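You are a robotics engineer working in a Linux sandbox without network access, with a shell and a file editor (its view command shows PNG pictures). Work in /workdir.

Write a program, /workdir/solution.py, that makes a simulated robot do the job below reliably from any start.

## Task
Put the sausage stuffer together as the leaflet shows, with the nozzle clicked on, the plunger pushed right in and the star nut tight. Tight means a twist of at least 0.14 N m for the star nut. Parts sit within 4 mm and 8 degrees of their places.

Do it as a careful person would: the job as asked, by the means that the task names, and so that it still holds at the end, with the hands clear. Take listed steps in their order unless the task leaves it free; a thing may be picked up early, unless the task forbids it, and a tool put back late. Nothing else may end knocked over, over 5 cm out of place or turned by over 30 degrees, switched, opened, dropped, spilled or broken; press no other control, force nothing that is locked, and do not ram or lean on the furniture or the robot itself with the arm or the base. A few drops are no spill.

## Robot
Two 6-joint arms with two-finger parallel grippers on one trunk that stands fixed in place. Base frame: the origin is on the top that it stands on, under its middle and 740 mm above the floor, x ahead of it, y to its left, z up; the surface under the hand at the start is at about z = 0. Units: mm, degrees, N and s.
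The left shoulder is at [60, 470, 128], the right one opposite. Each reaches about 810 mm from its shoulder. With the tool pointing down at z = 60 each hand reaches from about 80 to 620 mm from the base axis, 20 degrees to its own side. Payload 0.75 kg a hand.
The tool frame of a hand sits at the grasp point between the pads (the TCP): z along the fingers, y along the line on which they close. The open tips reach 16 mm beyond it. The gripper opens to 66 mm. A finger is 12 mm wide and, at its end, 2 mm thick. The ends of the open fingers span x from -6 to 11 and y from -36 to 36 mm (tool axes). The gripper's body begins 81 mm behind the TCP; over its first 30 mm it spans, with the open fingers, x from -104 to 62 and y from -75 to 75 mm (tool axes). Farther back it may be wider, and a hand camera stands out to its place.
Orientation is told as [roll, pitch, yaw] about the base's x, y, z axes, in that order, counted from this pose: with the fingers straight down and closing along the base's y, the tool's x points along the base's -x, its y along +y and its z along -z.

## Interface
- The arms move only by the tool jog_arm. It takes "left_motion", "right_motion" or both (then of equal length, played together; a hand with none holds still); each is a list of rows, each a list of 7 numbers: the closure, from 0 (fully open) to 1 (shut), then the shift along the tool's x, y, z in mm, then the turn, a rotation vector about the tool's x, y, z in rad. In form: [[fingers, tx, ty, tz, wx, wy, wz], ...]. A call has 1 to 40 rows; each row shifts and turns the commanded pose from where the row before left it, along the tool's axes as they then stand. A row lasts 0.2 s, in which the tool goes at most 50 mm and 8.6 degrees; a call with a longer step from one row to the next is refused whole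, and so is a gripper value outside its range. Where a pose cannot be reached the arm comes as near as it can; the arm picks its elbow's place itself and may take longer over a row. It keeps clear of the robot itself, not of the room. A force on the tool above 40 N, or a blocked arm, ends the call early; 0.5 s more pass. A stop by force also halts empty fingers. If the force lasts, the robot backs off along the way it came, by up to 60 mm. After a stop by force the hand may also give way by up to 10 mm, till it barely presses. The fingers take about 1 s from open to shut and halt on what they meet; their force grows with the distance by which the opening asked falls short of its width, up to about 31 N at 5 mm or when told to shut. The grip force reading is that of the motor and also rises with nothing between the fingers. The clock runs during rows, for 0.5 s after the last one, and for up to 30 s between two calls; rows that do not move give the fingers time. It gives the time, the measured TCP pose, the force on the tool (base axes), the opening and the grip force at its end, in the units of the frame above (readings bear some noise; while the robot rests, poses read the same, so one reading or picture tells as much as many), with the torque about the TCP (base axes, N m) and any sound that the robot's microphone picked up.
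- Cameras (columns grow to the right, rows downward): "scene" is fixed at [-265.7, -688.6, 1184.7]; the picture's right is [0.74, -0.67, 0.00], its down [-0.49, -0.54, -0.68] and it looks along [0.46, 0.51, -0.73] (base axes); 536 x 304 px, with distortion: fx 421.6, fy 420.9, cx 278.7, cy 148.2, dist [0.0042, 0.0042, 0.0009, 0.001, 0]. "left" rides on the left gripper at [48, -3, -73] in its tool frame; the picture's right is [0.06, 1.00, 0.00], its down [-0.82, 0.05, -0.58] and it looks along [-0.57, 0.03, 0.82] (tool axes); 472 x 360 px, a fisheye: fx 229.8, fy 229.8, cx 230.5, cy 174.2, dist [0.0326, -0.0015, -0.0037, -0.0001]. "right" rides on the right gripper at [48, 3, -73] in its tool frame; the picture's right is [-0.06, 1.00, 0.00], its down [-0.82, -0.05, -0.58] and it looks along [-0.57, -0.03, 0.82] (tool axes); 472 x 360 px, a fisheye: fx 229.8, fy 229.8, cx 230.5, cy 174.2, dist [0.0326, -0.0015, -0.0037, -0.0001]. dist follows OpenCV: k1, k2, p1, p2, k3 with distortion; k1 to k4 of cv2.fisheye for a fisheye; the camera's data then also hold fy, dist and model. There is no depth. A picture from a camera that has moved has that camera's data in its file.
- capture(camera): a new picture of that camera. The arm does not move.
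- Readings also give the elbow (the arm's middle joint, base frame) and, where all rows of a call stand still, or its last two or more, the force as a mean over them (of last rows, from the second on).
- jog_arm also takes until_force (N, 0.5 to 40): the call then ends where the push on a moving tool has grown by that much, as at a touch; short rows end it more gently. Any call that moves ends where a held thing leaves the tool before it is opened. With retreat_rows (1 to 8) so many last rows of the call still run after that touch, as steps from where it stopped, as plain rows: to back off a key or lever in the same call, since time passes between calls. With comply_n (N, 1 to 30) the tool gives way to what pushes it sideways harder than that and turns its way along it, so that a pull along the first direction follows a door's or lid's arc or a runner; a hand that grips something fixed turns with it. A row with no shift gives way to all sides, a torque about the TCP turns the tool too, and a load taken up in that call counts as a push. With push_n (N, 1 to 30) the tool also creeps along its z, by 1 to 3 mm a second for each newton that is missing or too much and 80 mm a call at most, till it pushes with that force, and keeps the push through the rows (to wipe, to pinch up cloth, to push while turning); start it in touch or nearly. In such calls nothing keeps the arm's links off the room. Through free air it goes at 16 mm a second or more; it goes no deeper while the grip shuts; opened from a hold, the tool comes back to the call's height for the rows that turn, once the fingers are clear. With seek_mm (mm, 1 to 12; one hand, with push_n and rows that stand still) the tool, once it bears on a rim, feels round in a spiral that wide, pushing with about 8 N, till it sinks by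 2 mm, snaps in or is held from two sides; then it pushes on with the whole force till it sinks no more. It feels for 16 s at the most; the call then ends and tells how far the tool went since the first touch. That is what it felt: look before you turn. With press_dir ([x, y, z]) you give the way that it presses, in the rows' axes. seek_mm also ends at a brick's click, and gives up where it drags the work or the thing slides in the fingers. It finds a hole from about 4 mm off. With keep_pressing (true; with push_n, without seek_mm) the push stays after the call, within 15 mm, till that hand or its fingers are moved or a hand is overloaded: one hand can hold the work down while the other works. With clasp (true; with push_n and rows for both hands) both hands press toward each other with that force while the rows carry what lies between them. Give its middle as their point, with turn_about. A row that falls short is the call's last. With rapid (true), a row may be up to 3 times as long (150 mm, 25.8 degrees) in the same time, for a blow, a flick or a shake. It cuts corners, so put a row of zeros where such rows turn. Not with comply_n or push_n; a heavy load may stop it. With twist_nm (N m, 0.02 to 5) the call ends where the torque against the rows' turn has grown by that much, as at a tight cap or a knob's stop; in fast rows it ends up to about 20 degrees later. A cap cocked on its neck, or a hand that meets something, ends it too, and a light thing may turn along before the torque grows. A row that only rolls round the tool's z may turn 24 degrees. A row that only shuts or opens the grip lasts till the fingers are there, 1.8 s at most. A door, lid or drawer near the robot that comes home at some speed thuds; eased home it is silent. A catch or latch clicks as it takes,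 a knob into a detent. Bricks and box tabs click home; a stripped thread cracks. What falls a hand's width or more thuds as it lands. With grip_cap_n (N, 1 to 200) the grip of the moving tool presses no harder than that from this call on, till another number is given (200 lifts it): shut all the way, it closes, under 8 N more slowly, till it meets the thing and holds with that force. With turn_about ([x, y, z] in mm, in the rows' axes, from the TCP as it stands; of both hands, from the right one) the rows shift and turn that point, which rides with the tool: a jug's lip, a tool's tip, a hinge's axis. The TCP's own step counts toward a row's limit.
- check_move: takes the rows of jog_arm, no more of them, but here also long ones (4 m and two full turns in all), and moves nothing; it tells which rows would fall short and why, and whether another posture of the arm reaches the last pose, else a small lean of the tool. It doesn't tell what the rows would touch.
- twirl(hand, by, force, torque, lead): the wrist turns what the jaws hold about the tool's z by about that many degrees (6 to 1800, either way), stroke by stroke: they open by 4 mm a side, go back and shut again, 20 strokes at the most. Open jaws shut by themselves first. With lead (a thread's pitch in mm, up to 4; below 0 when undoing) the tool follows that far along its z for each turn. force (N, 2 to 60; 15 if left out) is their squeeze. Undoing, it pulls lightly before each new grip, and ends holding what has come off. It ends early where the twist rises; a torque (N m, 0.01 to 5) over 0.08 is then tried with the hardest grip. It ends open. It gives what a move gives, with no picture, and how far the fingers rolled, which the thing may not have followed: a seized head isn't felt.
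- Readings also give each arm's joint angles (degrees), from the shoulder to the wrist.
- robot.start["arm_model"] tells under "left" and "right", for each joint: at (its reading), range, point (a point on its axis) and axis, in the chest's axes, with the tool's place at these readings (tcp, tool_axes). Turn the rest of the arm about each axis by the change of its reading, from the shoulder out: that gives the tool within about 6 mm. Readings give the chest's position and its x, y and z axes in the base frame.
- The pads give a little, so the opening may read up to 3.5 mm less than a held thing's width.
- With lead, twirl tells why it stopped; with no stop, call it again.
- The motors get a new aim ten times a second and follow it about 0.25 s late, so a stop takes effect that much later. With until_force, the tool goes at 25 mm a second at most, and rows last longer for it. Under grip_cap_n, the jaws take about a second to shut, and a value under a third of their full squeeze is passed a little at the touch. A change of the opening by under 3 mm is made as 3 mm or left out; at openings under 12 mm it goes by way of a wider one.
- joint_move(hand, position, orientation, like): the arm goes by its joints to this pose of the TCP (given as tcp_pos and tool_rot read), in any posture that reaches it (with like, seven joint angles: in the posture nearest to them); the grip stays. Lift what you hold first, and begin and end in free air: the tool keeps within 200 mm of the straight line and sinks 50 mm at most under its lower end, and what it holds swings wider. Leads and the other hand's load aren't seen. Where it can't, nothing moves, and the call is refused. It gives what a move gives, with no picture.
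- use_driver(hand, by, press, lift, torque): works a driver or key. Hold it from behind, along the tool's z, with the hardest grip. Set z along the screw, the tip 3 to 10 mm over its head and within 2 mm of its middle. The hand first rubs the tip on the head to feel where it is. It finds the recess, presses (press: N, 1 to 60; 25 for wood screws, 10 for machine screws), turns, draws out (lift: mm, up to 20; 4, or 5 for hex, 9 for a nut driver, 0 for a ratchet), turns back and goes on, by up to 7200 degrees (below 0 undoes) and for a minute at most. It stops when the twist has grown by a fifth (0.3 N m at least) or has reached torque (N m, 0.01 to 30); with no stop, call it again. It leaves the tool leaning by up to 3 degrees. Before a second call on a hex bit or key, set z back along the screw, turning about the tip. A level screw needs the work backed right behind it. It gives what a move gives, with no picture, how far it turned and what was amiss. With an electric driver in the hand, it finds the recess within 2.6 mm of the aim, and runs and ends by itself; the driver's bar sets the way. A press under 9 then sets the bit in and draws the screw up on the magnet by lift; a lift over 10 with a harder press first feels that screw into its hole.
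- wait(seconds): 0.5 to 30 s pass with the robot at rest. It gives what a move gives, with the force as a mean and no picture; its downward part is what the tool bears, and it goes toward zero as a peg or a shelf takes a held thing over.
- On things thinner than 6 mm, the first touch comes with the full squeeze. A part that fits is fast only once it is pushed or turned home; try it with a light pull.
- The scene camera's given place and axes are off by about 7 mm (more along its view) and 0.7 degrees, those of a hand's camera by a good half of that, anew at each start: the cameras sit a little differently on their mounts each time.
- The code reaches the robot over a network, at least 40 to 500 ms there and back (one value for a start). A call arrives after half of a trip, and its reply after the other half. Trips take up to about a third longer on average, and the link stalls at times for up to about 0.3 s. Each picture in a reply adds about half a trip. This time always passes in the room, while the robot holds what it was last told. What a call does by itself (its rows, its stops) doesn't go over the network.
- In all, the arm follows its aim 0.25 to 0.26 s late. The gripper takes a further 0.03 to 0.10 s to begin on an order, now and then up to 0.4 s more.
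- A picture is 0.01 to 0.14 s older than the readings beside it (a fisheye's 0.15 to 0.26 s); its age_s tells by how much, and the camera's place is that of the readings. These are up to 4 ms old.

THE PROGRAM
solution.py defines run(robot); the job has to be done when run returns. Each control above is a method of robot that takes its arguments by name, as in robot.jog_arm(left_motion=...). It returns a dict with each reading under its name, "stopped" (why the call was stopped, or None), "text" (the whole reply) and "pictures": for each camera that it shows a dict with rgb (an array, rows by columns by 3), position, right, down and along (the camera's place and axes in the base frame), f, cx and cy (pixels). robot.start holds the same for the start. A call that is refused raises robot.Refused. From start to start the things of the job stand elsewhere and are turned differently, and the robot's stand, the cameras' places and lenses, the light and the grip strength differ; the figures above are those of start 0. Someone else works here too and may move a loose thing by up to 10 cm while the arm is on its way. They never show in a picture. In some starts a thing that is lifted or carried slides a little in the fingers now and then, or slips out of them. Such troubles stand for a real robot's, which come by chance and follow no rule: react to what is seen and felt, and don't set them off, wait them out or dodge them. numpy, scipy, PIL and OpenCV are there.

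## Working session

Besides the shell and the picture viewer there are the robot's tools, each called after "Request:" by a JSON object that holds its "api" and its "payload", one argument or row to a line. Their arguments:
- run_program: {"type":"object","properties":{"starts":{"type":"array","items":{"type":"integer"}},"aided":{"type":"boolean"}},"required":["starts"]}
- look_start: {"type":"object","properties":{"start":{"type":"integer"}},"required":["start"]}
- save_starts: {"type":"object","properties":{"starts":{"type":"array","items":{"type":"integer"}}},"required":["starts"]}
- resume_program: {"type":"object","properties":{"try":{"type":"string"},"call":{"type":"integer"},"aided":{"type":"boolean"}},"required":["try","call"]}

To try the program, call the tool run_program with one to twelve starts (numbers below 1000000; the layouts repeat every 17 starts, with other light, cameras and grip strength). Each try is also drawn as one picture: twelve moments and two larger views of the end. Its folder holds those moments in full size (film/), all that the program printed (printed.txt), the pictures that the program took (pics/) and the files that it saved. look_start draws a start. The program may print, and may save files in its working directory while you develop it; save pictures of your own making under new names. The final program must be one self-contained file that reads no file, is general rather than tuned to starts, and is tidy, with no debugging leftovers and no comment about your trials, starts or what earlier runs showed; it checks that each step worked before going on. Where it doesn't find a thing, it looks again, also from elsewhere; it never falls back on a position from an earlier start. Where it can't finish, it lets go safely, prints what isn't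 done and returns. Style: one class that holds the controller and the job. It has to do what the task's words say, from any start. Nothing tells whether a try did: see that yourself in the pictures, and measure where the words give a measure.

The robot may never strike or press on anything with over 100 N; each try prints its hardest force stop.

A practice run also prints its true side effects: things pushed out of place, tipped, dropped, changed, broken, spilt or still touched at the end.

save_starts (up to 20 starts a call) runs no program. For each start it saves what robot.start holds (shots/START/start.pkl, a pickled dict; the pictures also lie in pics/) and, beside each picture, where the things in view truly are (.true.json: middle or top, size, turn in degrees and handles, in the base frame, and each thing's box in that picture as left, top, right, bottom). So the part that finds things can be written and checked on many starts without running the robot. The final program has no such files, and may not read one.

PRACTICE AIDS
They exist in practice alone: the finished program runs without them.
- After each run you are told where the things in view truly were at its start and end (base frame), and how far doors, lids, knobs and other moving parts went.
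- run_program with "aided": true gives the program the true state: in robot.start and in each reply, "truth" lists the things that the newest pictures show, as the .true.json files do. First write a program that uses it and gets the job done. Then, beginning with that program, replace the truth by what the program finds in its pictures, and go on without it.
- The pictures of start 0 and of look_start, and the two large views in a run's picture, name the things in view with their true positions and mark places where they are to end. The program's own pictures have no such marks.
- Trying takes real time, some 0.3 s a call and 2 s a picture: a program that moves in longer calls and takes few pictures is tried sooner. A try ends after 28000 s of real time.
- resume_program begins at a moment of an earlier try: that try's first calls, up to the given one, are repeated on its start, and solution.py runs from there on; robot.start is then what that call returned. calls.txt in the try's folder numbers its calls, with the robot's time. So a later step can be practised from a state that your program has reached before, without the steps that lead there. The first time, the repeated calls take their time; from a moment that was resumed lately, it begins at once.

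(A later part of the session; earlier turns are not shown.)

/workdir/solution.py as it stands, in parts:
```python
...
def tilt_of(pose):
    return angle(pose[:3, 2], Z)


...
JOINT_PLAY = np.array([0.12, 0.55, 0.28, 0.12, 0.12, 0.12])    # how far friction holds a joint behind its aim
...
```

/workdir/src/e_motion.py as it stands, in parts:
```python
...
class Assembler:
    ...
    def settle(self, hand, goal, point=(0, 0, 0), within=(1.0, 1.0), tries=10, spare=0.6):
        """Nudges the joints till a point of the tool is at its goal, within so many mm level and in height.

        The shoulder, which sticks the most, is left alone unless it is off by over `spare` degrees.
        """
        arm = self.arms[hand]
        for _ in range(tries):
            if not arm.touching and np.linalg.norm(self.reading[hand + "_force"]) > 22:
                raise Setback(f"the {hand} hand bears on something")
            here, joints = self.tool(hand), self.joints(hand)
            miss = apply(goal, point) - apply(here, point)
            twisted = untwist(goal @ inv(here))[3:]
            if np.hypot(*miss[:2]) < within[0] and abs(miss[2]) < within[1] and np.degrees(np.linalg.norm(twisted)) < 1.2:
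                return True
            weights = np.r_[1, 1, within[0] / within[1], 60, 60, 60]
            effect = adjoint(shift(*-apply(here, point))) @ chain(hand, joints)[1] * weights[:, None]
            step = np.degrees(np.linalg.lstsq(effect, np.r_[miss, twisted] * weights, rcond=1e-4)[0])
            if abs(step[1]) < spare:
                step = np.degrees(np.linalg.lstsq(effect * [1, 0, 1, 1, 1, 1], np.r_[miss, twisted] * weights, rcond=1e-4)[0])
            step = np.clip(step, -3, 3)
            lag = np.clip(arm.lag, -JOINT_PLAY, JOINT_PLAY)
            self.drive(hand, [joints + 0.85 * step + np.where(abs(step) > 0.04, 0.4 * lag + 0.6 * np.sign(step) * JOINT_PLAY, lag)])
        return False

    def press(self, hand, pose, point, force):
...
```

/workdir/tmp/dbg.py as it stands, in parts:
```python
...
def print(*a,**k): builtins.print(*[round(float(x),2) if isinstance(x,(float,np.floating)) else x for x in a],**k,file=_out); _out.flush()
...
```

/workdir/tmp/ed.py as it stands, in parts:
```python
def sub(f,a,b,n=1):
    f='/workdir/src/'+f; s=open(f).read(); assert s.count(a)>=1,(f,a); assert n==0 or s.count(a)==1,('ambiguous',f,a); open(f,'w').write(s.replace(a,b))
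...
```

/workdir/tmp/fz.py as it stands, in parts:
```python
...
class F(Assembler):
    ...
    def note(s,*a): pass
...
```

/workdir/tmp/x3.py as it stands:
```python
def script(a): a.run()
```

```bash
cd /workdir; sed -n 1150,1525p solution.py
```

```text
    def holds(self, name, hand, goals=()):
        """The tool's poses on a part with which a hand can bring it to these poses, the best first."""
        part, options = PARTS[name], []
        facings = [part.facing] if goals or part.sides > 1 else [0, 180]
        for spot, facing, lean in itertools.product(part.spots, facings, range(-10, 41, 5)):
            hold = holding(spot, facing, lean, part.depth)
            cost = abs(spot - part.spots[0]) / 30 + ((lean - part.lean) / 15) ** 2
            options.append(Record(hold=hold, cost=cost + max((self.strain(hand, goal @ hold) for goal in goals), default=0)))
        return sorted((option for option in options if option.cost < np.inf), key=lambda option: option.cost)

    def grips(self, name, hand, place, holds, rolls=(0,)):
        """The ways in which a hand reaches a part at this place with these holds, the best first.

        `take` is the tool's pose on the lying part; it differs from `hold` by a turn that the part's symmetry allows.
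        """
        part, plans = PARTS[name], []
        for option, roll, side in itertools.product(holds, rolls, range(part.sides)):
            take = turn(Z, 360 * side / part.sides) @ turn(X, roll) @ option.hold
            cost = option.cost + (roll / (15 if part.round else 4)) ** 2 + max(self.strain(hand, shift(z=z) @ place @ take) for z in (0, 60))
            if cost < np.inf:
                plans.append(Record(cost=cost, hold=option.hold, take=take, tool=place @ take))
        return sorted(plans, key=lambda plan: plan.cost)

    def first_clear(self, name, hand, plans, least, later=()):
        """The first of these grips that leaves the hand so many mm of room, and more toward the `later` things; or None."""
        gape = PARTS[name].gape
        return next((plan for plan in plans if apart(hand_shapes(plan.tool, gape), later) > least + 12
                     and self.clearance(hand, plan.tool, gape, name, -least - 4) > least), None)

    def plan_grip(self, name, hand, holds, later=()):
        """The best way to take a part from where it lies with one of these holds, or None."""
        part, place = PARTS[name], self.places[name]
        plans = self.grips(name, hand, place, holds, range(-30, 31, 5) if part.round else range(-20, 21, 5))
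        feet = [TIP + (x, side * y, 0) for x in (-8, 0, 8) for y in np.linspace(part.width / 2 + 4, part.gape / 2 + 6, 3) for side in (1, -1)]
        for plan in plans if place[2, 3] - part.depth < 16 else ():
            plan.cost += 20 * plan_at(self.wood, apply(plan.tool, feet)).mean()
        plans = sorted(plans, key=lambda plan: plan.cost + self.wary * self.chance.uniform(0, 2))[:80]
        return self.first_clear(name, hand, plans[:30], 6, later) or self.first_clear(name, hand, plans, -4, later)

    def spot(self, name, hand, doubt):
        """Measures a lying part again from where the hand stands, and makes sure that it shows no better elsewhere."""
        view, hiders = self.snap(hand), self.hiders(name)
        found = recognise(name, self.places[name], view, hiders, doubt)
        rival = PARTS[name].sides == 1 and found.support < 0.8 and search(name, [found.pose[2, 3]], [view], hiders)
        outdone = rival and rival.support > found.support + 0.08 and np.linalg.norm((rival.pose - found.pose)[:3, 3]) > 10
        sunken = apply(found.pose, SHAPES[name].skin)[:, 2].min() < -8
        fallen = name in TOPPLERS and tilt_of(found.pose) > FALLEN    # it is seen from the side, in the hand's shadow
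        if outdone or sunken or found.weight < 12 or found.support + 0.4 * found.likeness < (0.65 if fallen else 0.82):
            raise Setback(f"the {name} has moved")
        self.places[name] = found.pose

    def hover(self, name, hand, tool):
        """Brings the open hand over the pose in which it is to take a part, and measures the part from there."""
        self.fingers(hand, OPENING)
        self.travel(hand, raised(hand, tool, self.places[name][2, 3] + 85))
        self.spot(name, hand, spread((6, 5, 5), (0.1 if PARTS[name].round else 3, 2, 3)))

    def grasp(self, name, hand, take, gape, width):
        """Lowers the hovering hand to a pose in the part's axes, watching the part, and shuts it on that width."""
        self.fingers(hand, gape)
        for height in (38, 4):
            tool = self.places[name] @ take
            goal = shift(*height * unit(Z - tool[2, 1] * tool[:3, 1])) @ tool    # the way down lies midway between the fingers
            self.glide(hand, goal, speed=15)
            self.settle(hand, goal, TIP, (1.0, 1.5))
            self.spot(name, hand, spread(2, (0.1 if PARTS[name].round else 1.5, 1, 1.5)))
        self.arms[hand].touching = True
        self.settle(hand, self.places[name] @ take, TIP, (1.2, 0.8), tries=6)
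        if apply(self.tool(hand), TIP)[2] > apply(self.places[name] @ take, TIP)[2] + 4:
            raise Setback(f"the fingers land on something by the {name}")
        self.fingers(hand, 0)
        if abs(self.reading[hand + "_grip_width"] - width) > 5:
            raise Setback(f"the {name} is not between the fingers")

    def take_up(self, name, hand, pose, height):
        """Lifts the part that the hand has shut on, and that lies in this pose."""
        arm, here = self.arms[hand], self.tool(hand)
        if arm.source is None or pose[2, 3] < BORE_Z - 10:    # what comes off the base is not to be laid back there
            arm.source = here
        del self.places[name]
        arm.load, arm.grip, arm.touching = name, inv(here) @ pose, False
        arm.grip[1, 3] = 0
        arm.first_grip = arm.grip
        self.glide(hand, shift(z=height) @ here, speed=15)

    def pick(self, name, hand, plan, holds):
        """Takes a part and lifts it. The plan is made anew, with one of these holds, once the hand has seen it closely."""
        self.hover(name, hand, plan.tool)
        first, plan = plan, self.plan_grip(name, hand, holds) or plan
        if angle(first.tool[:3, 1], plan.tool[:3, 1]) > 45:
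            self.hover(name, hand, plan.tool)
        self.grasp(name, hand, plan.take, PARTS[name].gape, PARTS[name].width)
        self.take_up(name, hand, self.places[name] @ plan.take @ inv(plan.hold), 60)
        self.gauge(hand, [self.snap(hand)])

    def gripping(self, hand):
        return abs(self.reading[hand + "_grip_width"] - PARTS[self.arms[hand].load].width) < 5

    def swing(self, hand):
        """By how many degrees the held part has swung about the pads since it was taken."""
        arm = self.arms[hand]
        return np.degrees(untwist(arm.grip @ inv(arm.first_grip))[4])

    def sight_load(self, hand, views, swings=(0,)):
        """Measures how the held part sits in the fingers, swung by about one of these angles, and tells whether it shows there."""
        arm, tool = self.arms[hand], self.tool(hand)
        part, body = PARTS[arm.load], SHAPES[arm.load]
        if not self.gripping(hand):
            raise Setback(f"the {arm.load} has slipped out")
        if len(views) == 1:
            views[0].slack = np.zeros((6, 6))
        slip = spread((2.5, 1, 2.5), (0.1 if part.round else 1, 3, 1 if part.sides == 1 else 6))
        found = match(body, tool @ arm.grip, views, self.hiders(), slip)
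        if found.support < 0.7:
            farther = max((match(body, tool @ swung(arm.grip, swing), views, self.hiders(), 9 * slip) for swing in swings),
                          key=lambda fitted: fitted.weight * fitted.support)
            found = farther if farther.support > found.support + 0.06 else found
        # A plunger that hangs head down has the dark end of its rod right before the lens.
        blinded = arm.load == "plunger" and views[0].hand == hand and likeness("plunger", found.pose, views[0], [("black", 0, 0)]) > 0.42
        if found.support < part.shows or blinded:
            return False
        arm.grip = inv(tool) @ found.pose
        return True

    def show_load(self, hand):
        """Holds a part that may hang any way up to the other hand's camera, and tells whether it shows there."""
        shown = upright((280, 80 * SIDE[hand], 260), -20 * SIDE[hand])
        self.glide(hand, raised(hand, self.tool(hand), 260), speed=15)
        self.travel(hand, shown)
        view = self.look(OTHER[hand], shown[:3, 3] - 30 * Z, 280, slant=70)
        return self.sight_load(hand, [view], range(-105, 106, 15))

    def gauge(self, hand, views):
        """Measures the held part, and makes sure that it still sits about as it was taken."""
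        if not self.sight_load(hand, views):
            raise Setback(f"the {self.arms[hand].load} does not show in the fingers")
        if abs(self.swing(hand)) > ASKEW:
            raise Setback(f"the {self.arms[hand].load} has swung in the fingers")

    def held(self, hand, seat):
        """The held part's pose in the axes of a seat."""
        return inv(seat) @ self.tool(hand) @ self.arms[hand].grip

    def bring(self, hand, goal, point=(0, 0, 0), within=(0.7, 1.5)):
        """Brings a point of the held part to where it is in this pose."""
        grip = self.arms[hand].grip
        if np.linalg.norm(apply(self.held(hand, goal), point) - point) > 5:
            self.glide(hand, goal @ inv(grip), speed=10)
        self.settle(hand, goal @ inv(grip), apply(grip, point), within)

    def release(self, hand, width=None):
        """Lets go of the held part and draws the hand up from it."""
        arm, here = self.arms[hand], self.tool(hand)
        name, arm.load = arm.load, None
        self.places[name] = here @ arm.grip
        self.press(hand, here, TIP, np.zeros(3))
        self.fingers(hand, width or PARTS[name].gape)
        if abs(here[2, 1]) > 0.3:    # one finger lies under the part
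            self.glide(hand, here @ shift(z=-25), speed=8)
        self.withdraw(hand)

    def withdraw(self, hand):
        """Draws a hand straight up into free air, where it opens if it is empty."""
        arm, here = self.arms[hand], self.tool(hand)
        arm.touching, arm.way_out = False, None
        self.glide(hand, raised(hand, here, min(here[2, 3] + 70, 170)), speed=12)
        if not arm.load:
            self.fingers(hand, OPENING)

    def bare_poses(self, name, hands):
        """Poses for a part on the bare table, with their margins: between the arms for two hands, else on the hand's own side."""
        part, poses = PARTS[name], []
        middle = np.array([290, 320 * np.mean([SIDE[hand] for hand in hands]), 0])
        views = [self.look(hand, middle + ahead * X, 380, slant=20) for hand, ahead in zip(hands, (-40, 40))]
        self.wood = np.maximum(self.wood, top_view(views, "wood", 4, []))
        bare = cv2.morphologyEx(np.uint8(top_view(views, "table", 0, self.hiders(name)) > 0.4), cv2.MORPH_CLOSE, np.ones((3, 3)))
        room = cv2.distanceTransform(bare, cv2.DIST_L2, 3) * CELL
        for x, y in middle[:2] + list(itertools.product(range(-165, 166, 15), range(-150, 151, 15))):
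            for yaw in range(0, 360 // part.sides, 15) if plan_at(room, (x, y))[0] > 30 else ():
                pose = shift(x, y, -SHAPES[name].skin[:, 2].min()) @ turn(Z, yaw)
                poses.append((pose, min(plan_at(room, apply(pose, SHAPES[name].skin[::3])).min(), plan_at(room, (x, y))[0] - 25)))
        return [(pose, margin) for pose, margin in poses if margin > 5]

    def free_spot(self, name, giver, gives, taker, takes, later=()):
        """The giver's grip on a part at a free spot, where the taker can have it with one of its holds."""
        poses, options = self.bare_poses(name, (giver, taker)), []
        for k in self.chance.permutation(len(poses))[:2400 // PARTS[name].sides]:
            pose, margin = poses[k]
            given = self.grips(name, giver, pose, gives)
            taken = given and self.grips(name, taker, pose, takes)
            if taken:
                options.append((40 / margin + given[0].cost + taken[0].cost, given[:15], taken[:15]))
        for least in (9, 0):
            for _, given, taken in sorted(options, key=lambda option: option[0])[:120]:
                plan = self.first_clear(name, giver, given, least)
                if plan and self.first_clear(name, taker, taken, least, later):
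                    return plan
        raise Setback(f"there is no room to lay the {name} down")

    def tilts(self, name, hand, level, facing):
        """The tool's poses, by their tilt about the x of a level frame, in which a hand can hold a fallen part there."""
        poses = {}
        for tilt in range(-45, 46, 5):
            pose = level @ turn(X, tilt) @ holding(0, facing, 0, 3)
            wrist = apply(pose, WRIST.skin[::5])
            if (max(self.strain(hand, shift(z=z) @ pose) for z in (0, 60)) < 6
                    and (wrist[:, 2] > np.where(plan_at(self.wood, wrist) > 0.5, REST_HEIGHT, 8)).all()
                    and self.clearance(hand, pose, TOPPLERS[name].gape, name, -8) > 6):
                poses[tilt] = pose
        return poses

    def roll_back(self, name):
        """Takes a fallen part and rolls it toward the right way up. Where there is too little room, it goes to a free spot."""
        part, place = TOPPLERS[name], self.places[name]
        fall = tilt_of(place)
        level = shift(*apply(place, part.point)) @ turn(Z, heading(np.cross(Z, place[:3, 2]) if fall < 160 else place[:3, 0]))
        starts, hand, facing = max(((self.tilts(name, hand, level, facing), hand, facing) for hand in SIDE for facing in part.facings),
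                                   key=lambda option: len(option[0]))
        ends, cramped = starts, not starts or max(starts) - min(starts) < min(fall - 15, 60)
        if cramped and name == "plunger":    # it cannot be carried by its head, but its rod is square
            self.places[name] = min((place @ turn(X, roll) for roll in (0, 90, -90)), key=tilt_of)
            heads = [Record(hold=holding(part.point[0], facing, 0, 3), cost=0.0) for facing in part.facings]
            return self.move_aside(name, "right", heads)
        if not starts:
            raise Setback(f"the {name} has fallen out of reach")
        if cramped:    # a hand tilts best sideways, at half its reach
            spots = [pose[:3, 3] for pose, _ in sorted(self.bare_poses(name, (hand,)), key=lambda spot: -spot[1])[::4]]
            levels = [shift(*spot[:2], level[2, 3]) @ turn(Z, heading(spot - SHOULDER[hand]) + yaw) for spot in spots for yaw in (0, 180)
                      if 310 < np.linalg.norm((spot - SHOULDER[hand])[:2]) < 460]
            ends = max([starts, *(self.tilts(name, hand, level, facing) for level in levels[:30])], key=len)
        start, end = starts[max(starts)], ends[min(ends, key=lambda tilt: abs(fall + tilt - max(starts)))]
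        end = shift(z=max(0, -apply(end @ inv(start) @ place, SHAPES[name].skin)[:, 2].min())) @ end
        self.hover(name, hand, start)
        self.grasp(name, hand, inv(place) @ start, part.gape, part.width)
        self.take_up(name, hand, self.places[name], 14)
        if ends is not starts:
            self.travel(hand, shift(z=50) @ end)
        self.glide(hand, shift(z=14) @ end, speed=15, point=TIP)
        self.sink(hand, TIP, apply(end, TIP)[2] - 1, 2)
        self.release(hand, part.gape)

    def attitude(self, name):
        """Looks at a lying part closely from several sides, and gives its fit."""
        place, hiders = self.places[name], self.hiders(name)
        middle, hand = place[:3, 3], "left" if place[1, 3] > 0 else "right"
        outward = middle - SHOULDER[hand]
        along = heading(place[:3, 0] * np.sign(place[:3, 0] @ outward))
        if name == "plunger":
            views = [self.look(hand, apply(place, PIN), 170, along + swing, 25) for swing in (-20, 20)]
        elif name == "lever":
            views = [self.look(hand, middle, 210, along + swing, 45) for swing in (-50, 50)]
        else:
            views = [self.look(hand, middle, 150, heading(outward) + swing, slant) for swing, slant in ((-45, 45), (0, 10), (45, 45))]
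        found = {"plunger": plunger_attitude, "lever": lever_attitude, "nut": nut_attitude}[name](place, views, hiders)
        return found

    def find(self, name):
        """Finds a loose part. The lever may lean, and a dropped part may lie on others, or the wrong way up; then it is set right."""
        for count in range(6):
            last = self.places.get(name, self.places["base"])
            self.locate(name)
            last = self.places.get(name, last)
            doubtful = name not in self.places or count > 1 or self.wary and apart([(SHAPES[name], last)], self.hiders(name)) < 20
            aloft = doubtful and self.locate_aloft(name, last[:3, 3])
            if name not in self.places:
                raise Setback(f"the {name} was not found")
            if not (name == "lever" or self.wary and name in TOPPLERS) or name != "plunger" and (aloft or last[2, 3] > BORE_Z):
                return
            found = self.attitude(name)
            if found.support < TOPPLERS[name].shows:
                del self.places[name]
                continue
            self.places[name] = found.pose
            if tilt_of(found.pose) < FALLEN:
                return
            self.roll_back(name)
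        raise Setback(f"the {name} does not lie the right way up")

    def fetch(self, name, hand, goals):
        """Gets a part into a hand, so that it can bring it to these poses; if need be, the other hand passes it on."""
        arm, other, holds = self.arms[hand], OTHER[hand], self.holds(name, hand, goals)
        if not holds:
            raise Setback(f"the place of the {name} is out of reach")
        if (arm.load and self.sight_load(hand, [self.snap(hand)]) and abs(self.swing(hand)) < ASKEW
                and max(self.strain(hand, goal @ inv(arm.grip)) for goal in goals) < np.inf):
            return
        self.empty_hands()
        for _ in range(3):
            self.find(name)
            plan = self.plan_grip(name, hand, holds)
            if plan and (plan.cost < holds[0].cost + 10 or not self.plan_grip(name, other, self.holds(name, other))):
                return self.pick(name, hand, plan, holds)
            self.pass_on(name, other, hand, holds)
        raise Setback(f"the {name} cannot be passed on")

    def pass_on(self, name, hand, taker, holds, later=()):
        """Lays a part on a free spot, where the taker can have it with one of these holds. If this hand cannot, the taker does."""
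        arm = self.arms[hand]
        plans = filter(None, (self.plan_grip(name, hand, [option]) for option in self.holds(name, hand)))
        plans = sorted(plans, key=lambda plan: plan.cost)[:10]
        if not plans and hand != taker:
            return self.pass_on(name, taker, taker, holds, later)
        if not plans:
            self.survey()    # what seems to bar the way may have gone
            raise Setback(f"the {name} lies out of reach")
        spot = self.free_spot(name, hand, plans, taker, holds[:8], later)
        plan, pose = next(plan for plan in plans if plan.hold is spot.hold), spot.tool @ inv(spot.hold)
        self.pick(name, hand, plan, [plan])
        self.travel(hand, shift(z=65) @ pose @ inv(arm.grip))
        self.orient(hand)
        self.lay_down(hand, pose @ inv(arm.grip))

    def move_aside(self, name, hand, holds, later=()):
        """Moves a part to a free spot on this hand's side; from beyond its reach, the other hand brings it halfway."""
        if self.plan_grip(name, hand, self.holds(name, hand)):
            self.pass_on(name, hand, hand, holds, later)
        else:
            self.pass_on(name, OTHER[hand], hand, self.holds(name, hand))

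    def lay_down(self, hand, tool):
        """Lowers the held part on the table, where it lies when the tool is at this pose, and lets it go."""
        arm = self.arms[hand]
        pose = tool @ arm.grip
        self.bring(hand, shift(z=45) @ pose, within=(3, 4))
        self.bring(hand, shift(z=7) @ pose, within=(3, 3))
        self.sink(hand, arm.grip[:3, 3], pose[2, 3] - 2, 2)
        self.release(hand)

    def swing_back(self, hand):
        """Stands the hanging end of a swung part where it lay, and leans the part over about it till it is nearly level.

        Tells whether the arm can do so.
        """
        arm = self.arms[hand]
        skin, grips = SHAPES[arm.load].skin, [swung(arm.grip, back) for back in np.linspace(0, -self.swing(hand), 9)]
        foot = skin[apply(arm.source @ grips[4], skin)[:, 2].argmin()]
        place = apply(arm.source @ grips[-1], foot) * (1, 1, 0)
        tools = [shift(*place - apply(arm.source @ grip, foot)) @ arm.source for grip in grips]
        if max(self.strain(hand, tool) for tool in tools) == np.inf:
            return False
        self.travel(hand, raised(hand, tools[0], tools[0][2, 3] + 45))
        self.glide(hand, shift(z=18) @ tools[0], speed=10)
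        self.sink(hand, apply(arm.grip, foot), -8, 2)
        lower = shift(z=self.tool(hand)[2, 3] - tools[0][2, 3] - 3)
        for grip, tool in zip(grips, tools):
            if (lower @ tool)[2, 3] > arm.source[2, 3] + 8:
                self.glide(hand, lower @ tool, speed=8)
                arm.grip = grip
        return True

    def feel_down(self, hand):
        """Lowers a part that may hang any way over where it was taken from, and lets go where it first bears."""
        source = self.arms[hand].source
        self.travel(hand, raised(hand, source, 240))
        for height in source[2, 3] + np.arange(165, 0, -15):
            self.glide(hand, raised(hand, source, height), speed=10)
            if not self.sink(hand, (0, 0, 0), height - 17, 3):
                break
        self.release(hand)

    def empty_hands(self):
        """Lays what the hands hold back where it was taken from."""
        for hand, arm in self.arms.items():
            if not arm.load:
                continue
            shows = self.sight_load(hand, [self.snap(hand)]) or self.show_load(hand)
            if shows and (abs(self.swing(hand)) < ASKEW or self.swing_back(hand)):
                self.travel(hand, raised(hand, arm.source, arm.source[2, 3] + 65))
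                self.lay_down(hand, arm.source)
            else:
                self.feel_down(hand)

    # ------------------------------------------------------------ the job

    def seat(self, name):
        """Where a part belongs; the lever's place goes with the plunger's pin."""
```

```bash
cd /workdir; cat > tmp/lint.py <<'E'
import ast,collections
src=open('solution.py').read(); t=ast.parse(src)
# unused locals / args
for f in ast.walk(t):
    if isinstance(f,ast.FunctionDef):
        st=collections.Counter(); ld=collections.Counter()
        for n in ast.walk(f):
            if isinstance(n,ast.Name): (st if isinstance(n.ctx,ast.Store) else ld)[n.id]+=1
        for a in f.args.args: st[a.arg]+=1
        un=[k for k in st if k not in ld and k not in('_','self')]
        if un: print('unused',f.name,un)
        for a,b in zip(f.body,f.body[1:]):
            if isinstance(a,ast.Assign) and isinstance(b,ast.Return) and isinstance(b.value,ast.Name) and isinstance(a.targets[0],ast.Name) and a.targets[0].id==b.value.id: print('assign-return',f.name)
# results never used
stmt=collections.Counter(); allc=collections.Counter()
for n in ast.walk(t):
    if isinstance(n,ast.Call):
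        nm=n.func.attr if isinstance(n.func,ast.Attribute) else getattr(n.func,'id',None); allc[nm]+=1
    if isinstance(n,ast.Expr) and isinstance(n.value,ast.Call):
        c=n.value; nm=c.func.attr if isinstance(c.func,ast.Attribute) else getattr(c.func,'id',None); stmt[nm]+=1
for f in ast.walk(t):
    if isinstance(f,ast.FunctionDef) and any(isinstance(n,ast.Return) and n.value is not None for n in ast.walk(f)) and allc[f.name] and stmt[f.name]==allc[f.name]: print('result unused',f.name)
# attributes stored, never read
st=set(); ld=set()
for n in ast.walk(t):
    if isinstance(n,ast.Attribute): (st if isinstance(n.ctx,ast.Store) else ld).add(n.attr)
    if isinstance(n,ast.Call) and getattr(n.func,'id','')=='Record': st|={k.arg for k in n.keywords if k.arg}
print('attrs unread',st-ld)
# default params never passed
for f in ast.walk(t):
    if isinstance(f,ast.FunctionDef) and f.args.defaults:
        names=[a.arg for a in f.args.args if a.arg!='self']; d=names[-len(f.args.defaults):]
        used=set()
        for n in ast.walk(t):
            if isinstance(n,ast.Call):
                nm=n.func.attr if isinstance(n.func,ast.Attribute) else getattr(n.func,'id',None)
                if nm==f.name:
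                    if any(isinstance(a,ast.Starred) for a in n.args): used|=set(names)
                    used|=set(names[:len(n.args)])|{k.arg for k in n.keywords}
        if set(d)-used: print('default never passed',f.name,set(d)-used)
E
python3 tmp/lint.py; grep -n "note(" src/g_hand.py | sed -n 1,40p; grep -n "self.settle(" solution.py | wc -l
```

```text
assign-return attitude
result unused glide
result unused settle
result unused aim_at
result unused roll_back
result unused fetch
attrs unread set()
11:                self.note(name, found.pose[:3, 3], heading(found.pose[:, 0]), found.support)
33:            if found: self.note("located", view, found, name)  # self.note(
44:        if found: self.note("aloft", views, found, name)  # self.note(
58:                self.note("bias", dd(inv(self.tool(hand)) @ self.arms[hand].bias @ self.tool(hand)))
67:        self.note("part", views, found, name, dd(inv(self.seat(name)) @ found.pose))
123:        self.note("spot", view, found, name)
152:        self.note("shut", self.reading[hand + "_grip_width"], self.reading[hand + "_finger_force"], dd(inv(self.places[name] @ take) @ self.tool(hand)))
169:        self.note("plan", plan.cost, dd(plan.hold), dd(plan.take))
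174:        self.note("replan", plan.cost, dd(plan.hold), dd(plan.take))
197:        self.note("gauge", views, found, arm.load, self.reading[hand + "_grip_width"], dd(inv(tool @ arm.grip) @ found.pose))
201:            self.note("gauge9", views, farther, arm.load, len(swings), dd(inv(tool @ arm.grip) @ farther.pose))
235:        self.note("bring", dd(self.held(hand, goal)), apply(self.held(hand, goal), point) - point, self.reading[hand + "_force"])
283:                    self.note("relay", _, least, dd(plan.tool @ inv(plan.hold)), dd(plan.hold))
307:        self.note("roll", hand, facing, list(starts))
321:        self.note("rolling", max(starts), list(ends), end[:3, 3])
344:        self.note("attitude", views, Record(**{"weight": 0, **vars(found)}), name, tilt_of(found.pose))
417:        self.note("laid", dd(self.held(hand, pose)))
436:        self.note("stands", self.swing(hand), lower[2, 3], self.reading[hand + "_force"])
441:                self.note("leans", self.swing(hand), dd(inv(lower @ tool) @ self.tool(hand)), self.reading[hand + "_force"])
7
```

```bash
cd /workdir; cat tmp/pv.py | head -50; ls runs/076_start123/pics | wc -l; ls runs/076_start123/pics | head -5; awk '{print}' runs/076_start123/calls.txt | sed -n 215,330p | tr '\n' ';'
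```

```text
# usage: pv.py [-c cols] run t0 t1 [step] : montage of the program's pictures taken between these robot times
import sys,glob,cv2,numpy as np,re
a=sys.argv[1:]; cols=4; s=1.0
while a[0][0]=='-':
    if a[0]=='-c': cols=int(a[1])
    if a[0]=='-s': s=float(a[1])
    a=a[2:]
run=f'/workdir/runs/{a[0]}'
caps=[(int(l.split()[0]),float(l.split()[1])) for l in open(run+'/calls.txt') if 'capture' in l]
pics=sorted(glob.glob(run+'/pics/*.png'),key=lambda p:int(re.search(r'/(\d+)_',p.split('pics')[1]).group(1)))
pics=pics[len(pics)-len(caps):]
if ',' in a[1]: want=[int(x) for x in a[1].split(',') if x]; sel=[(c,p) for c,p in zip(caps,pics) if c[0] in want]
else: sel=[(c,p) for c,p in zip(caps,pics) if float(a[1])<=c[1]<=float(a[2])][::int(a[3]) if len(a)>3 else 1]
ims=[]
for c,p in sel:
    im=cv2.resize(cv2.imread(p),None,fx=s,fy=s,interpolation=cv2.INTER_AREA if s<1 else cv2.INTER_CUBIC); cv2.putText(im,'%d %ds %s'%(c[0],c[1],p.split('_')[-1][0]),(5,18),0,.55,(0,255,255),2); ims.append(im)
while len(ims)%cols: ims.append(ims[0]*0)
cv2.imwrite('/workdir/tmp/a.png',np.vstack([np.hstack(ims[i:i+cols]) for i in range(0,len(ims),cols)])); print(len(sel),len(caps),len(pics))
306
000_left.json
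000_left.png
000_right.json
000_right.png
000_scene.json
215 346.9 s jog_arm;216 347.8 s jog_arm;217 348.8 s jog_arm;218 349.7 s jog_arm;219 350.6 s jog_arm;220 351.8 s jog_arm;221 353.3 s jog_arm;222 356.0 s jog_arm;223 357.7 s jog_arm;224 361.9 s jog_arm;225 363.2 s wait;226 363.3 s capture;227 369.5 s jog_arm;228 372.3 s jog_arm;229 373.5 s wait;230 373.7 s capture;231 375.5 s jog_arm;232 376.7 s wait;233 376.9 s capture;234 385.8 s jog_arm;235 392.6 s jog_arm;236 393.5 s jog_arm;237 394.7 s wait;238 394.9 s capture;239 396.7 s jog_arm;240 398.2 s jog_arm;241 399.4 s wait;242 399.6 s capture;243 401.5 s jog_arm;244 402.4 s jog_arm;245 403.6 s wait;246 403.8 s capture;247 405.1 s jog_arm;248 406.0 s jog_arm;249 406.9 s jog_arm;250 407.9 s jog_arm;251 408.8 s jog_arm;252 409.7 s jog_arm;253 411.4 s jog_arm;254 413.6 s jog_arm;255 414.7 s wait;256 414.9 s capture;257 417.0 s jog_arm;258 425.7 s jog_arm;259 430.9 s jog_arm;260 432.4 s jog_arm;261 433.6 s wait;262 433.9 s capture;263 435.7 s jog_arm;264 437.6 s jog_arm;265 438.6 s jog_arm;266 439.6 s jog_arm;267 440.5 s jog_arm;268 441.4 s jog_arm;269 442.5 s jog_arm;270 443.4 s jog_arm;271 444.7 s jog_arm;272 446.6 s jog_arm;273 449.3 s jog_arm;274 450.8 s jog_arm;275 458.5 s jog_arm;276 459.7 s wait;277 459.9 s capture;278 462.9 s jog_arm;279 467.9 s jog_arm;280 469.1 s wait;281 469.6 s capture;282 472.9 s jog_arm;283 475.3 s jog_arm;284 476.5 s wait;285 476.7 s capture;286 478.5 s jog_arm;287 480.3 s jog_arm;288 481.5 s wait;289 481.7 s capture;290 483.5 s jog_arm;291 484.7 s wait;292 485.0 s capture;293 486.2 s jog_arm;294 492.4 s jog_arm;295 494.3 s jog_arm;296 497.0 s jog_arm;297 498.5 s jog_arm;298 499.9 s jog_arm;299 500.9 s jog_arm;300 502.2 s jog_arm;301 504.6 s jog_arm;302 505.8 s wait;303 506.0 s capture;304 509.7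 s jog_arm;305 511.9 s jog_arm;306 513.1 s wait;307 513.3 s capture;308 515.2 s jog_arm;309 516.9 s jog_arm;310 518.1 s wait;311 518.3 s capture;312 520.1 s jog_arm;313 521.3 s wait;314 521.5 s capture;315 522.7 s jog_arm;316 528.8 s jog_arm;317 531.2 s jog_arm;318 533.9 s jog_arm;319 535.4 s jog_arm;320 536.7 s jog_arm;321 537.6 s jog_arm;322 539.0 s jog_arm;323 541.6 s jog_arm;324 542.8 s wait;325 543.0 s capture;326 546.3 s jog_arm;327 548.5 s jog_arm;328 549.8 s wait;329 550.0 s capture;330 551.8 s jog_arm;
```

```bash
cd /workdir; python3 tmp/pv.py -c 4 -s 0.75 076_start123 455 565
```

```text
13 150 150
```

View /workdir/tmp/a.png

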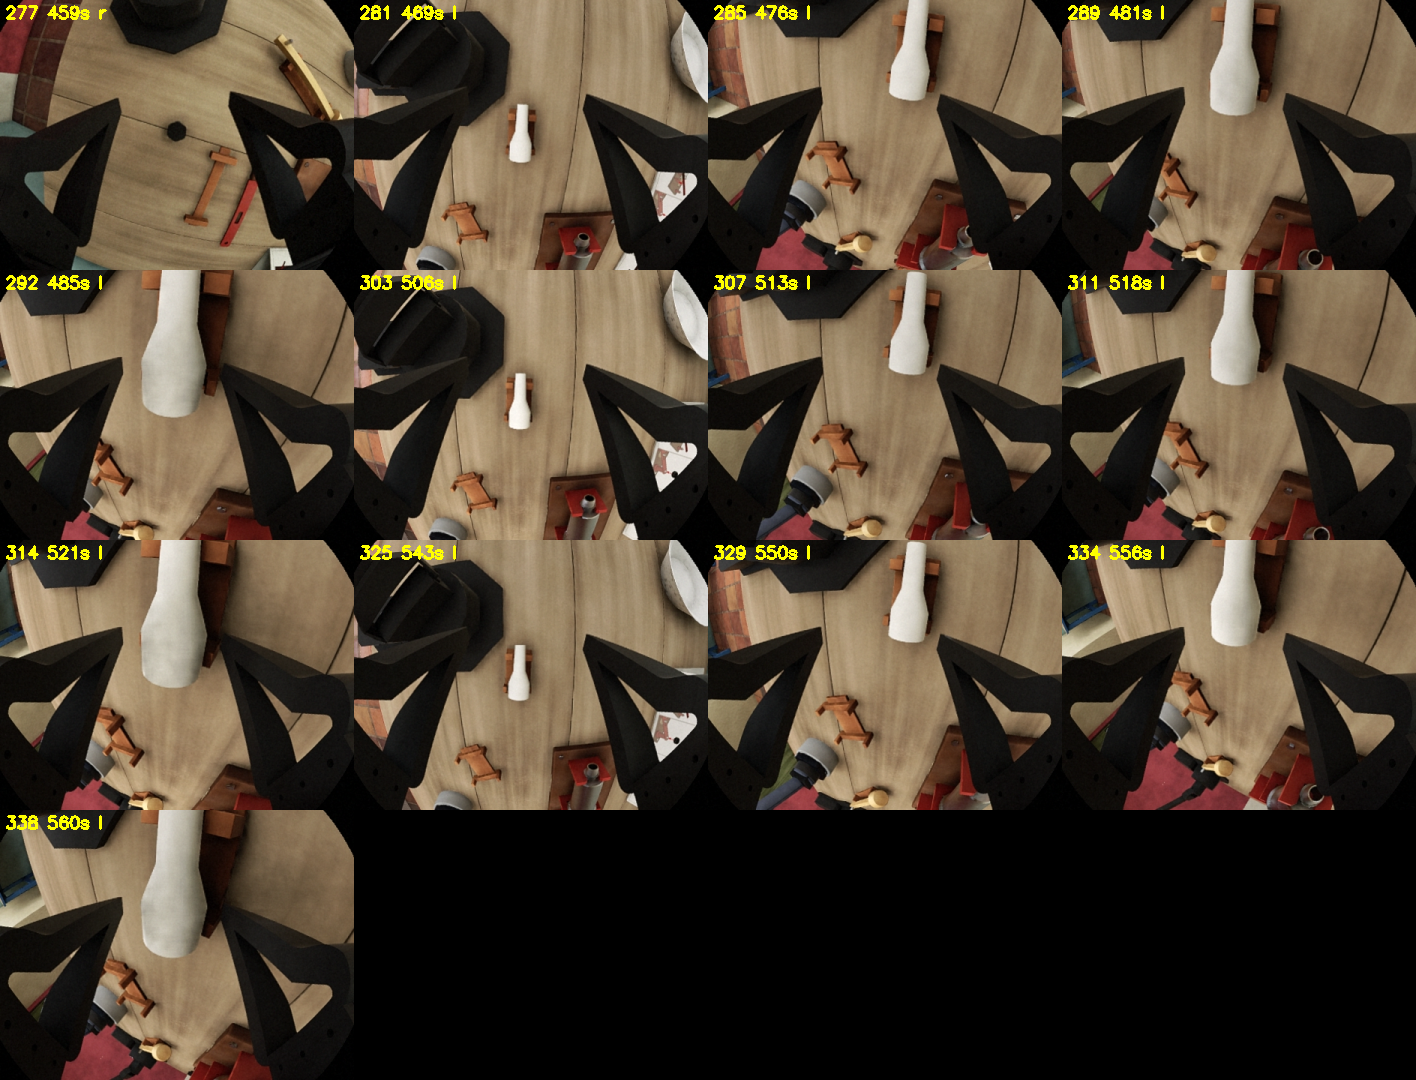

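```bash
cd /workdir; cat tmp/ed.py; grep -n "return True\|return False" src/e_motion.py; sed -n 340,347p src/g_hand.py; grep -n "settle(" src/*.py tmp/dbg.py tmp/x3.py | cut -c1-140
```

```text
def sub(f,a,b,n=1):
    f='/workdir/src/'+f; s=open(f).read(); assert s.count(a)>=1,(f,a); assert n==0 or s.count(a)==1,('ambiguous',f,a); open(f,'w').write(s.replace(a,b))
def block(f,a,b,new):
    f='/workdir/src/'+f; s=open(f).read(); i=s.index(a); j=s.index(b,i+1) if b else len(s); open(f,'w').write(s[:i]+new+s[j:])
102:                return True
111:        return False
138:                return False
139:        return True
            views = [self.look(hand, middle, 210, along + swing, 45) for swing in (-50, 50)]
        else:
            views = [self.look(hand, middle, 150, heading(outward) + swing, slant) for swing, slant in ((-45, 45), (0, 10), (45, 45))]
        found = {"plunger": plunger_attitude, "lever": lever_attitude, "nut": nut_attitude}[name](place, views, hiders)
        self.note("attitude", views, Record(**{"weight": 0, **vars(found)}), name, tilt_of(found.pose))
        return found

    def find(self, name):
src/e_motion.py:89:    def settle(self, hand, goal, point=(0, 0, 0), within=(1.0, 1.0), tries=10, spare=0.6):
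src/g_hand.py:145:            self.settle(hand, goal, TIP, (1.0, 1.5))
src/g_hand.py:148:        self.settle(hand, self.places[name] @ take, TIP, (1.2, 0.8), tries=6)
src/g_hand.py:234:        self.settle(hand, goal @ inv(grip), apply(grip, point), within)
src/h_job.py:75:            self.settle(hand, seat @ shift(-depth) @ inv(arm.grip), apply(arm.grip, mouth), (0.8, 0.8), tries=3, spare=np.in
src/h_job.py:116:            self.settle(hand, entry @ shift(-depth) @ inv(arm.grip), apply(arm.grip, head), (0.8, 0.8), tries=3, spare=np.i
src/h_job.py:142:        self.settle(hand, seat @ shift(out + 10) @ pusher, TIP, (1.5, 1.5))
src/h_job.py:329:            self.settle(hand, tool_at(SWING), TIP, (1.5, 2), tries=5)
```

```bash
cd /workdir; python3 - <<'E'
exec(open('tmp/ed.py').read())
sub('e_motion.py',"""< 1.2:
                return True
""","""< 1.2:
                break
""")
sub('e_motion.py',"""* JOINT_PLAY, lag)])
        return False
""","""* JOINT_PLAY, lag)])
""")
sub('g_hand.py',"""        found = {"plunger": plunger_attitude, "lever": lever_attitude, "nut": nut_attitude}[name](place, views, hiders)
        self.note("attitude", views, Record(**{"weight": 0, **vars(found)}), name, tilt_of(found.pose))
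        return found
""","""        return {"plunger": plunger_attitude, "lever": lever_attitude, "nut": nut_attitude}[name](place, views, hiders)
""")
E
python3 tmp/tidy.py; diff solution.py tmp/solution_075.py; python3 tmp/lint.py; cp solution.py tmp/solution_077.py
```

```text
unused name __init__
lines 1893 longest 144
856c856
<                 break
---
>                 return True
864a865
>         return False
1402c1403,1404
<         return {"plunger": plunger_attitude, "lever": lever_attitude, "nut": nut_attitude}[name](place, views, hiders)
---
>         found = {"plunger": plunger_attitude, "lever": lever_attitude, "nut": nut_attitude}[name](place, views, hiders)
>         return found
result unused glide
result unused aim_at
result unused roll_back
result unused fetch
attrs unread set()
```

Request:
{"api": "run_program", "payload": {
  "starts": [125,126,127,128,129,130,131,132]
}}

```text
start 125: the program ran to its end; ended at 2587 s after 1573 calls; force stops 1, the hardest at 48 N; side effects: none; picture: runs/077_start125/film.png
truly, at the start (base frame, mm): stuffer barrel middle [224.0, 174.0, 42.0], turned 21.0 degrees; plunger middle [223.0, -130.0, 33.0], turned -115.0 degrees; stuffer lever middle [480.0, -390.0, 8.0], turned -141.0 degrees; sausage nozzle middle [268.0, 372.0, 30.0], turned -141.0 degrees; star nut middle [458.0, 276.0, 11.0], turned 172.0 degrees; plunger rest middle [226.0, -123.0, 14.0], turned -115.0 degrees; barrel rest middle [220.0, 174.0, 15.0], turned -69.0 degrees; nozzle rest middle [265.0, 367.0, 13.0], turned -121.0 degrees; leaflet middle [662.0, 73.0, 133.0], turned -83.0 degrees
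truly, at the end (base frame, mm): stuffer barrel middle [419.0, 119.0, 68.0], turned -1.0 degrees; plunger middle [420.0, 58.0, 68.0], turned -89.0 degrees; stuffer lever middle [402.0, -18.0, 78.0], turned 142.0 degrees; sausage nozzle middle [419.0, 225.0, 68.0], turned -1.0 degrees; star nut middle [490.0, -85.0, 93.0], turned -88.0 degrees; nozzle rest middle [263.0, 369.0, 13.0], turned -123.0 degrees; barrel rest middle [220.0, 174.0, 15.0], turned -69.0 degrees; lever rest middle [551.0, -314.0, 8.0], turned -167.0 degrees; plunger rest middle [228.0, -124.0, 14.0], turned -115.0 degrees
Setback while moving the nut aside: the nut has moved
Setback while putting the lever on: the lever has swung in the fingers
Setback while putting the lever on: the lever has swung in the fingers
Setback while putting the lever on: stopped in row 7 (left hand): the force on the tool passed its limit at 48 N (the readings are from after the stop); the commanded pose is now the measured one
Setback while putting the lever on: stopped in row 26 (left hand): the held thing left the tool; the commanded pose is now the measured one
The stuffer is put together.

start 126: the program ran to its end; ended at 1452 s after 944 calls; force stops 0; side effects: none; picture: runs/077_start126/film.png
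truly, at the start (base frame, mm): stuffer barrel middle [227.0, 212.0, 42.0], turned 33.0 degrees; plunger middle [199.0, -20.0, 33.0], turned -66.0 degrees; stuffer lever middle [431.0, -126.0, 6.0], turned -136.0 degrees; sausage nozzle middle [463.0, 399.0, 30.0], turned -146.0 degrees; star nut middle [547.0, 420.0, 11.0], turned -43.0 degrees; nozzle rest middle [460.0, 395.0, 13.0], turned -126.0 degrees; barrel rest middle [223.0, 212.0, 15.0], turned -57.0 degrees; leaflet middle [649.0, 166.0, 133.0], turned -92.0 degrees; meat basin middle [680.0, 680.0, 36.0], turned -90.0 degrees
truly, at the end (base frame, mm): stuffer barrel middle [421.0, 219.0, 68.0], turned -1.0 degrees; plunger middle [420.0, 159.0, 68.0], turned -90.0 degrees; stuffer lever middle [400.0, 81.0, 78.0], turned 144.0 degrees; sausage nozzle middle [421.0, 325.0, 68.0], turned -178.0 degrees; star nut middle [490.0, 15.0, 93.0], turned -33.0 degrees; nozzle rest middle [460.0, 395.0, 13.0], turned -126.0 degrees; barrel rest middle [223.0, 212.0, 15.0], turned -57.0 degrees; lever rest middle [485.0, -195.0, 8.0], turned -178.0 degrees
The stuffer is put together.

start 127: the program ran to its end; ended at 1740 s after 818 calls; force stops 0; side effects: none; picture: runs/077_start127/film.png
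truly, at the start (base frame, mm): stuffer barrel middle [226.0, 270.0, 42.0], turned 13.0 degrees; plunger middle [308.0, -53.0, 33.0], turned -78.0 degrees; stuffer lever middle [486.0, -273.0, 6.0], turned 174.0 degrees; sausage nozzle middle [402.0, 488.0, 30.0], turned -81.0 degrees; star nut middle [512.0, 366.0, 11.0], turned 94.0 degrees; plunger rest middle [306.0, -46.0, 14.0], turned -78.0 degrees; nozzle rest middle [405.0, 483.0, 13.0], turned -61.0 degrees; barrel rest middle [222.0, 272.0, 15.0], turned -77.0 degrees; lever rest middle [480.0, -190.0, 8.0], turned 180.0 degrees; leaflet middle [700.0, 200.0, 133.0], turned -90.0 degrees
truly, at the end (base frame, mm): stuffer barrel middle [420.0, 219.0, 68.0], turned -1.0 degrees; plunger middle [420.0, 158.0, 68.0], turned -90.0 degrees; stuffer lever middle [355.0, -65.0, 14.0], turned 109.0 degrees; sausage nozzle middle [420.0, 325.0, 68.0], turned 0.0 degrees; star nut middle [512.0, 366.0, 11.0], turned 94.0 degrees; nozzle rest middle [405.0, 483.0, 13.0], turned -61.0 degrees; barrel rest middle [223.0, 272.0, 15.0], turned -77.0 degrees; lever rest middle [480.0, -190.0, 8.0], turned 180.0 degrees
Setback while putting the lever on: stopped in row 17 (right hand): the held thing left the tool; the commanded pose is now the measured one
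Setback while putting the lever on: the lever has moved
Setback while putting the lever on: the lever has fallen out of reach
Setback while putting the lever on: the lever has fallen out of reach
Setback while putting the lever on: the lever has moved
Setback while putting the lever on: the lever has fallen out of reach
Setback while putting the lever on: the lever has fallen out of reach
Setback while putting the lever on: the lever has moved
Setback while putting the lever on: the lever has moved
Setback while putting the lever on: the lever has fallen out of reach
Not done: putting the lever on, checking lever and plunger, starting the nut, tightening the nut, checking the nozzle again, checking lever and plunger again

start 128: the program ran to its end; ended at 1672 s after 996 calls; force stops 0; side effects: none; picture: runs/077_start128/film.png
truly, at the start (base frame, mm): stuffer barrel middle [285.0, 239.0, 42.0], turned 5.0 degrees; plunger middle [244.0, -76.0, 33.0], turned -96.0 degrees; stuffer lever middle [491.0, -247.0, 18.0], turned 20.0 degrees; sausage nozzle middle [459.0, 365.0, 30.0], turned -113.0 degrees; star nut middle [473.0, 284.0, 11.0], turned -106.0 degrees; barrel rest middle [281.0, 241.0, 15.0], turned -85.0 degrees; plunger rest middle [244.0, -68.0, 14.0], turned -96.0 degrees; nozzle rest middle [459.0, 360.0, 13.0], turned -93.0 degrees; leaflet middle [682.0, 111.0, 133.0], turned -86.0 degrees; lever rest middle [467.0, -280.0, 8.0], turned -169.0 degrees
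truly, at the end (base frame, mm): stuffer barrel middle [419.0, 119.0, 68.0], turned -1.0 degrees; plunger middle [419.0, 58.0, 68.0], turned -90.0 degrees; stuffer lever middle [401.0, -20.0, 78.0], turned 143.0 degrees; sausage nozzle middle [419.0, 225.0, 68.0], turned -12.0 degrees; star nut middle [490.0, -85.0, 93.0], turned 91.0 degrees; nozzle rest middle [459.0, 360.0, 13.0], turned -93.0 degrees; barrel rest middle [281.0, 241.0, 15.0], turned -85.0 degrees; lever rest middle [467.0, -280.0, 8.0], turned -169.0 degrees
Setback while moving the nut aside: the nut has moved
The stuffer is put together.

start 129: the program ran to its end; ended at 1967 s after 1091 calls; force stops 0; side effects: none; picture: runs/077_start129/film.png
truly, at the start (base frame, mm): stuffer barrel middle [250.0, 193.0, 42.0], turned 34.0 degrees; plunger middle [184.0, -123.0, 33.0], turned -52.0 degrees; stuffer lever middle [443.0, -280.0, 7.0], turned -60.0 degrees; sausage nozzle middle [386.0, 303.0, 30.0], turned -82.0 degrees; star nut middle [438.0, 386.0, 11.0], turned -140.0 degrees; barrel rest middle [246.0, 193.0, 15.0], turned -56.0 degrees; plunger rest middle [179.0, -117.0, 14.0], turned -52.0 degrees; nozzle rest middle [389.0, 298.0, 13.0], turned -62.0 degrees; lever rest middle [505.0, -295.0, 8.0], turned -154.0 degrees; leaflet middle [673.0, 120.0, 133.0], turned -85.0 degrees
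truly, at the end (base frame, mm): stuffer barrel middle [420.0, 119.0, 68.0], turned -1.0 degrees; plunger middle [420.0, 58.0, 68.0], turned -90.0 degrees; stuffer lever middle [401.0, -21.0, 78.0], turned 144.0 degrees; sausage nozzle middle [419.0, 225.0, 68.0], turned -154.0 degrees; star nut middle [490.0, -85.0, 93.0], turned 33.0 degrees; nozzle rest middle [389.0, 298.0, 13.0], turned -62.0 degrees; barrel rest middle [246.0, 193.0, 15.0], turned -56.0 degrees; lever rest middle [505.0, -295.0, 8.0], turned -154.0 degrees; plunger rest middle [178.0, -119.0, 14.0], turned -53.0 degrees
Setback while putting the lever on: stopped in row 1 (left hand): the held thing left the tool; the commanded pose is now the measured one
Setback while putting the lever on: the left hand bears on something
The stuffer is put together.

start 130: the program ran to its end; ended at 1547 s after 1007 calls; force stops 0; side effects: none; picture: runs/077_start130/film.png
truly, at the start (base frame, mm): stuffer barrel middle [257.0, 228.0, 42.0], turned -30.0 degrees; plunger middle [191.0, -33.0, 33.0], turned -88.0 degrees; stuffer lever middle [496.0, -252.0, 9.0], turned 28.0 degrees; sausage nozzle middle [468.0, 366.0, 30.0], turned -85.0 degrees; star nut middle [496.0, 244.0, 11.0], turned -123.0 degrees; nozzle rest middle [470.0, 361.0, 13.0], turned -65.0 degrees; plunger rest middle [191.0, -25.0, 14.0], turned -88.0 degrees; barrel rest middle [255.0, 231.0, 15.0], turned -120.0 degrees; meat basin middle [680.0, 580.0, 36.0], turned -90.0 degrees; leaflet middle [655.0, 57.0, 133.0], turned -90.0 degrees; lever rest middle [587.0, -239.0, 8.0], turned 147.0 degrees
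truly, at the end (base frame, mm): stuffer barrel middle [419.0, 119.0, 68.0], turned -1.0 degrees; plunger middle [420.0, 58.0, 68.0], turned -90.0 degrees; stuffer lever middle [401.0, -21.0, 78.0], turned 144.0 degrees; sausage nozzle middle [419.0, 225.0, 68.0], turned -175.0 degrees; star nut middle [490.0, -85.0, 93.0], turned -145.0 degrees; nozzle rest middle [470.0, 361.0, 13.0], turned -65.0 degrees; barrel rest middle [256.0, 231.0, 15.0], turned -120.0 degrees; lever rest middle [587.0, -239.0, 8.0], turned 147.0 degrees
Setback while seating the barrel: the barrel jams in the cradles
The stuffer is put together.

start 131: the program ran to its end; ended at 1718 s after 1020 calls; force stops 0; side effects: none; picture: runs/077_start131/film.png
truly, at the start (base frame, mm): stuffer barrel middle [249.0, 262.0, 42.0], turned 19.0 degrees; plunger middle [230.0, 51.0, 33.0], turned -72.0 degrees; stuffer lever middle [469.0, -169.0, 6.0], turned -135.0 degrees; sausage nozzle middle [404.0, 423.0, 30.0], turned -115.0 degrees; star nut middle [472.0, 357.0, 11.0], turned 23.0 degrees; nozzle rest middle [403.0, 418.0, 13.0], turned -95.0 degrees; barrel rest middle [245.0, 263.0, 15.0], turned -71.0 degrees; leaflet middle [644.0, 251.0, 133.0], turned -81.0 degrees
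truly, at the end (base frame, mm): stuffer barrel middle [421.0, 219.0, 68.0], turned -1.0 degrees; plunger middle [420.0, 158.0, 68.0], turned -90.0 degrees; stuffer lever middle [400.0, 80.0, 78.0], turned 144.0 degrees; sausage nozzle middle [421.0, 325.0, 68.0], turned -1.0 degrees; star nut middle [490.0, 15.0, 93.0], turned -158.0 degrees; nozzle rest middle [403.0, 418.0, 13.0], turned -95.0 degrees; barrel rest middle [245.0, 263.0, 15.0], turned -71.0 degrees; leaflet middle [644.0, 251.0, 133.0], turned -81.0 degrees; lever rest middle [426.0, -114.0, 8.0], turned -152.0 degrees
The stuffer is put together.

start 132: the program ran to its end; ended at 1301 s after 900 calls; force stops 0; side effects: none; picture: runs/077_start132/film.png
truly, at the start (base frame, mm): stuffer barrel middle [168.0, 149.0, 42.0], turned 14.0 degrees; plunger middle [204.0, -159.0, 33.0], turned -117.0 degrees; stuffer lever middle [454.0, -303.0, 8.0], turned -104.0 degrees; sausage nozzle middle [329.0, 360.0, 30.0], turned -129.0 degrees; star nut middle [366.0, 203.0, 11.0], turned 171.0 degrees; plunger rest middle [208.0, -152.0, 14.0], turned -117.0 degrees; barrel rest middle [164.0, 150.0, 15.0], turned -76.0 degrees; nozzle rest middle [327.0, 355.0, 13.0], turned -109.0 degrees; leaflet middle [617.0, 65.0, 133.0], turned -96.0 degrees; lever rest middle [418.0, -291.0, 8.0], turned 172.0 degrees
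truly, at the end (base frame, mm): stuffer barrel middle [371.0, 69.0, 68.0], turned -1.0 degrees; plunger middle [371.0, 9.0, 68.0], turned -90.0 degrees; stuffer lever middle [351.0, -69.0, 78.0], turned 144.0 degrees; sausage nozzle middle [371.0, 175.0, 68.0], turned -1.0 degrees; star nut middle [440.0, -135.0, 93.0], turned 31.0 degrees; nozzle rest middle [327.0, 355.0, 13.0], turned -109.0 degrees; lever rest middle [418.0, -291.0, 8.0], turned 172.0 degrees; plunger rest middle [207.0, -151.0, 14.0], turned -118.0 degrees; barrel rest middle [164.0, 150.0, 15.0], turned -76.0 degrees; meat basin middle [630.0, 530.0, 36.0], turned -90.0 degrees
The stuffer is put together.
```

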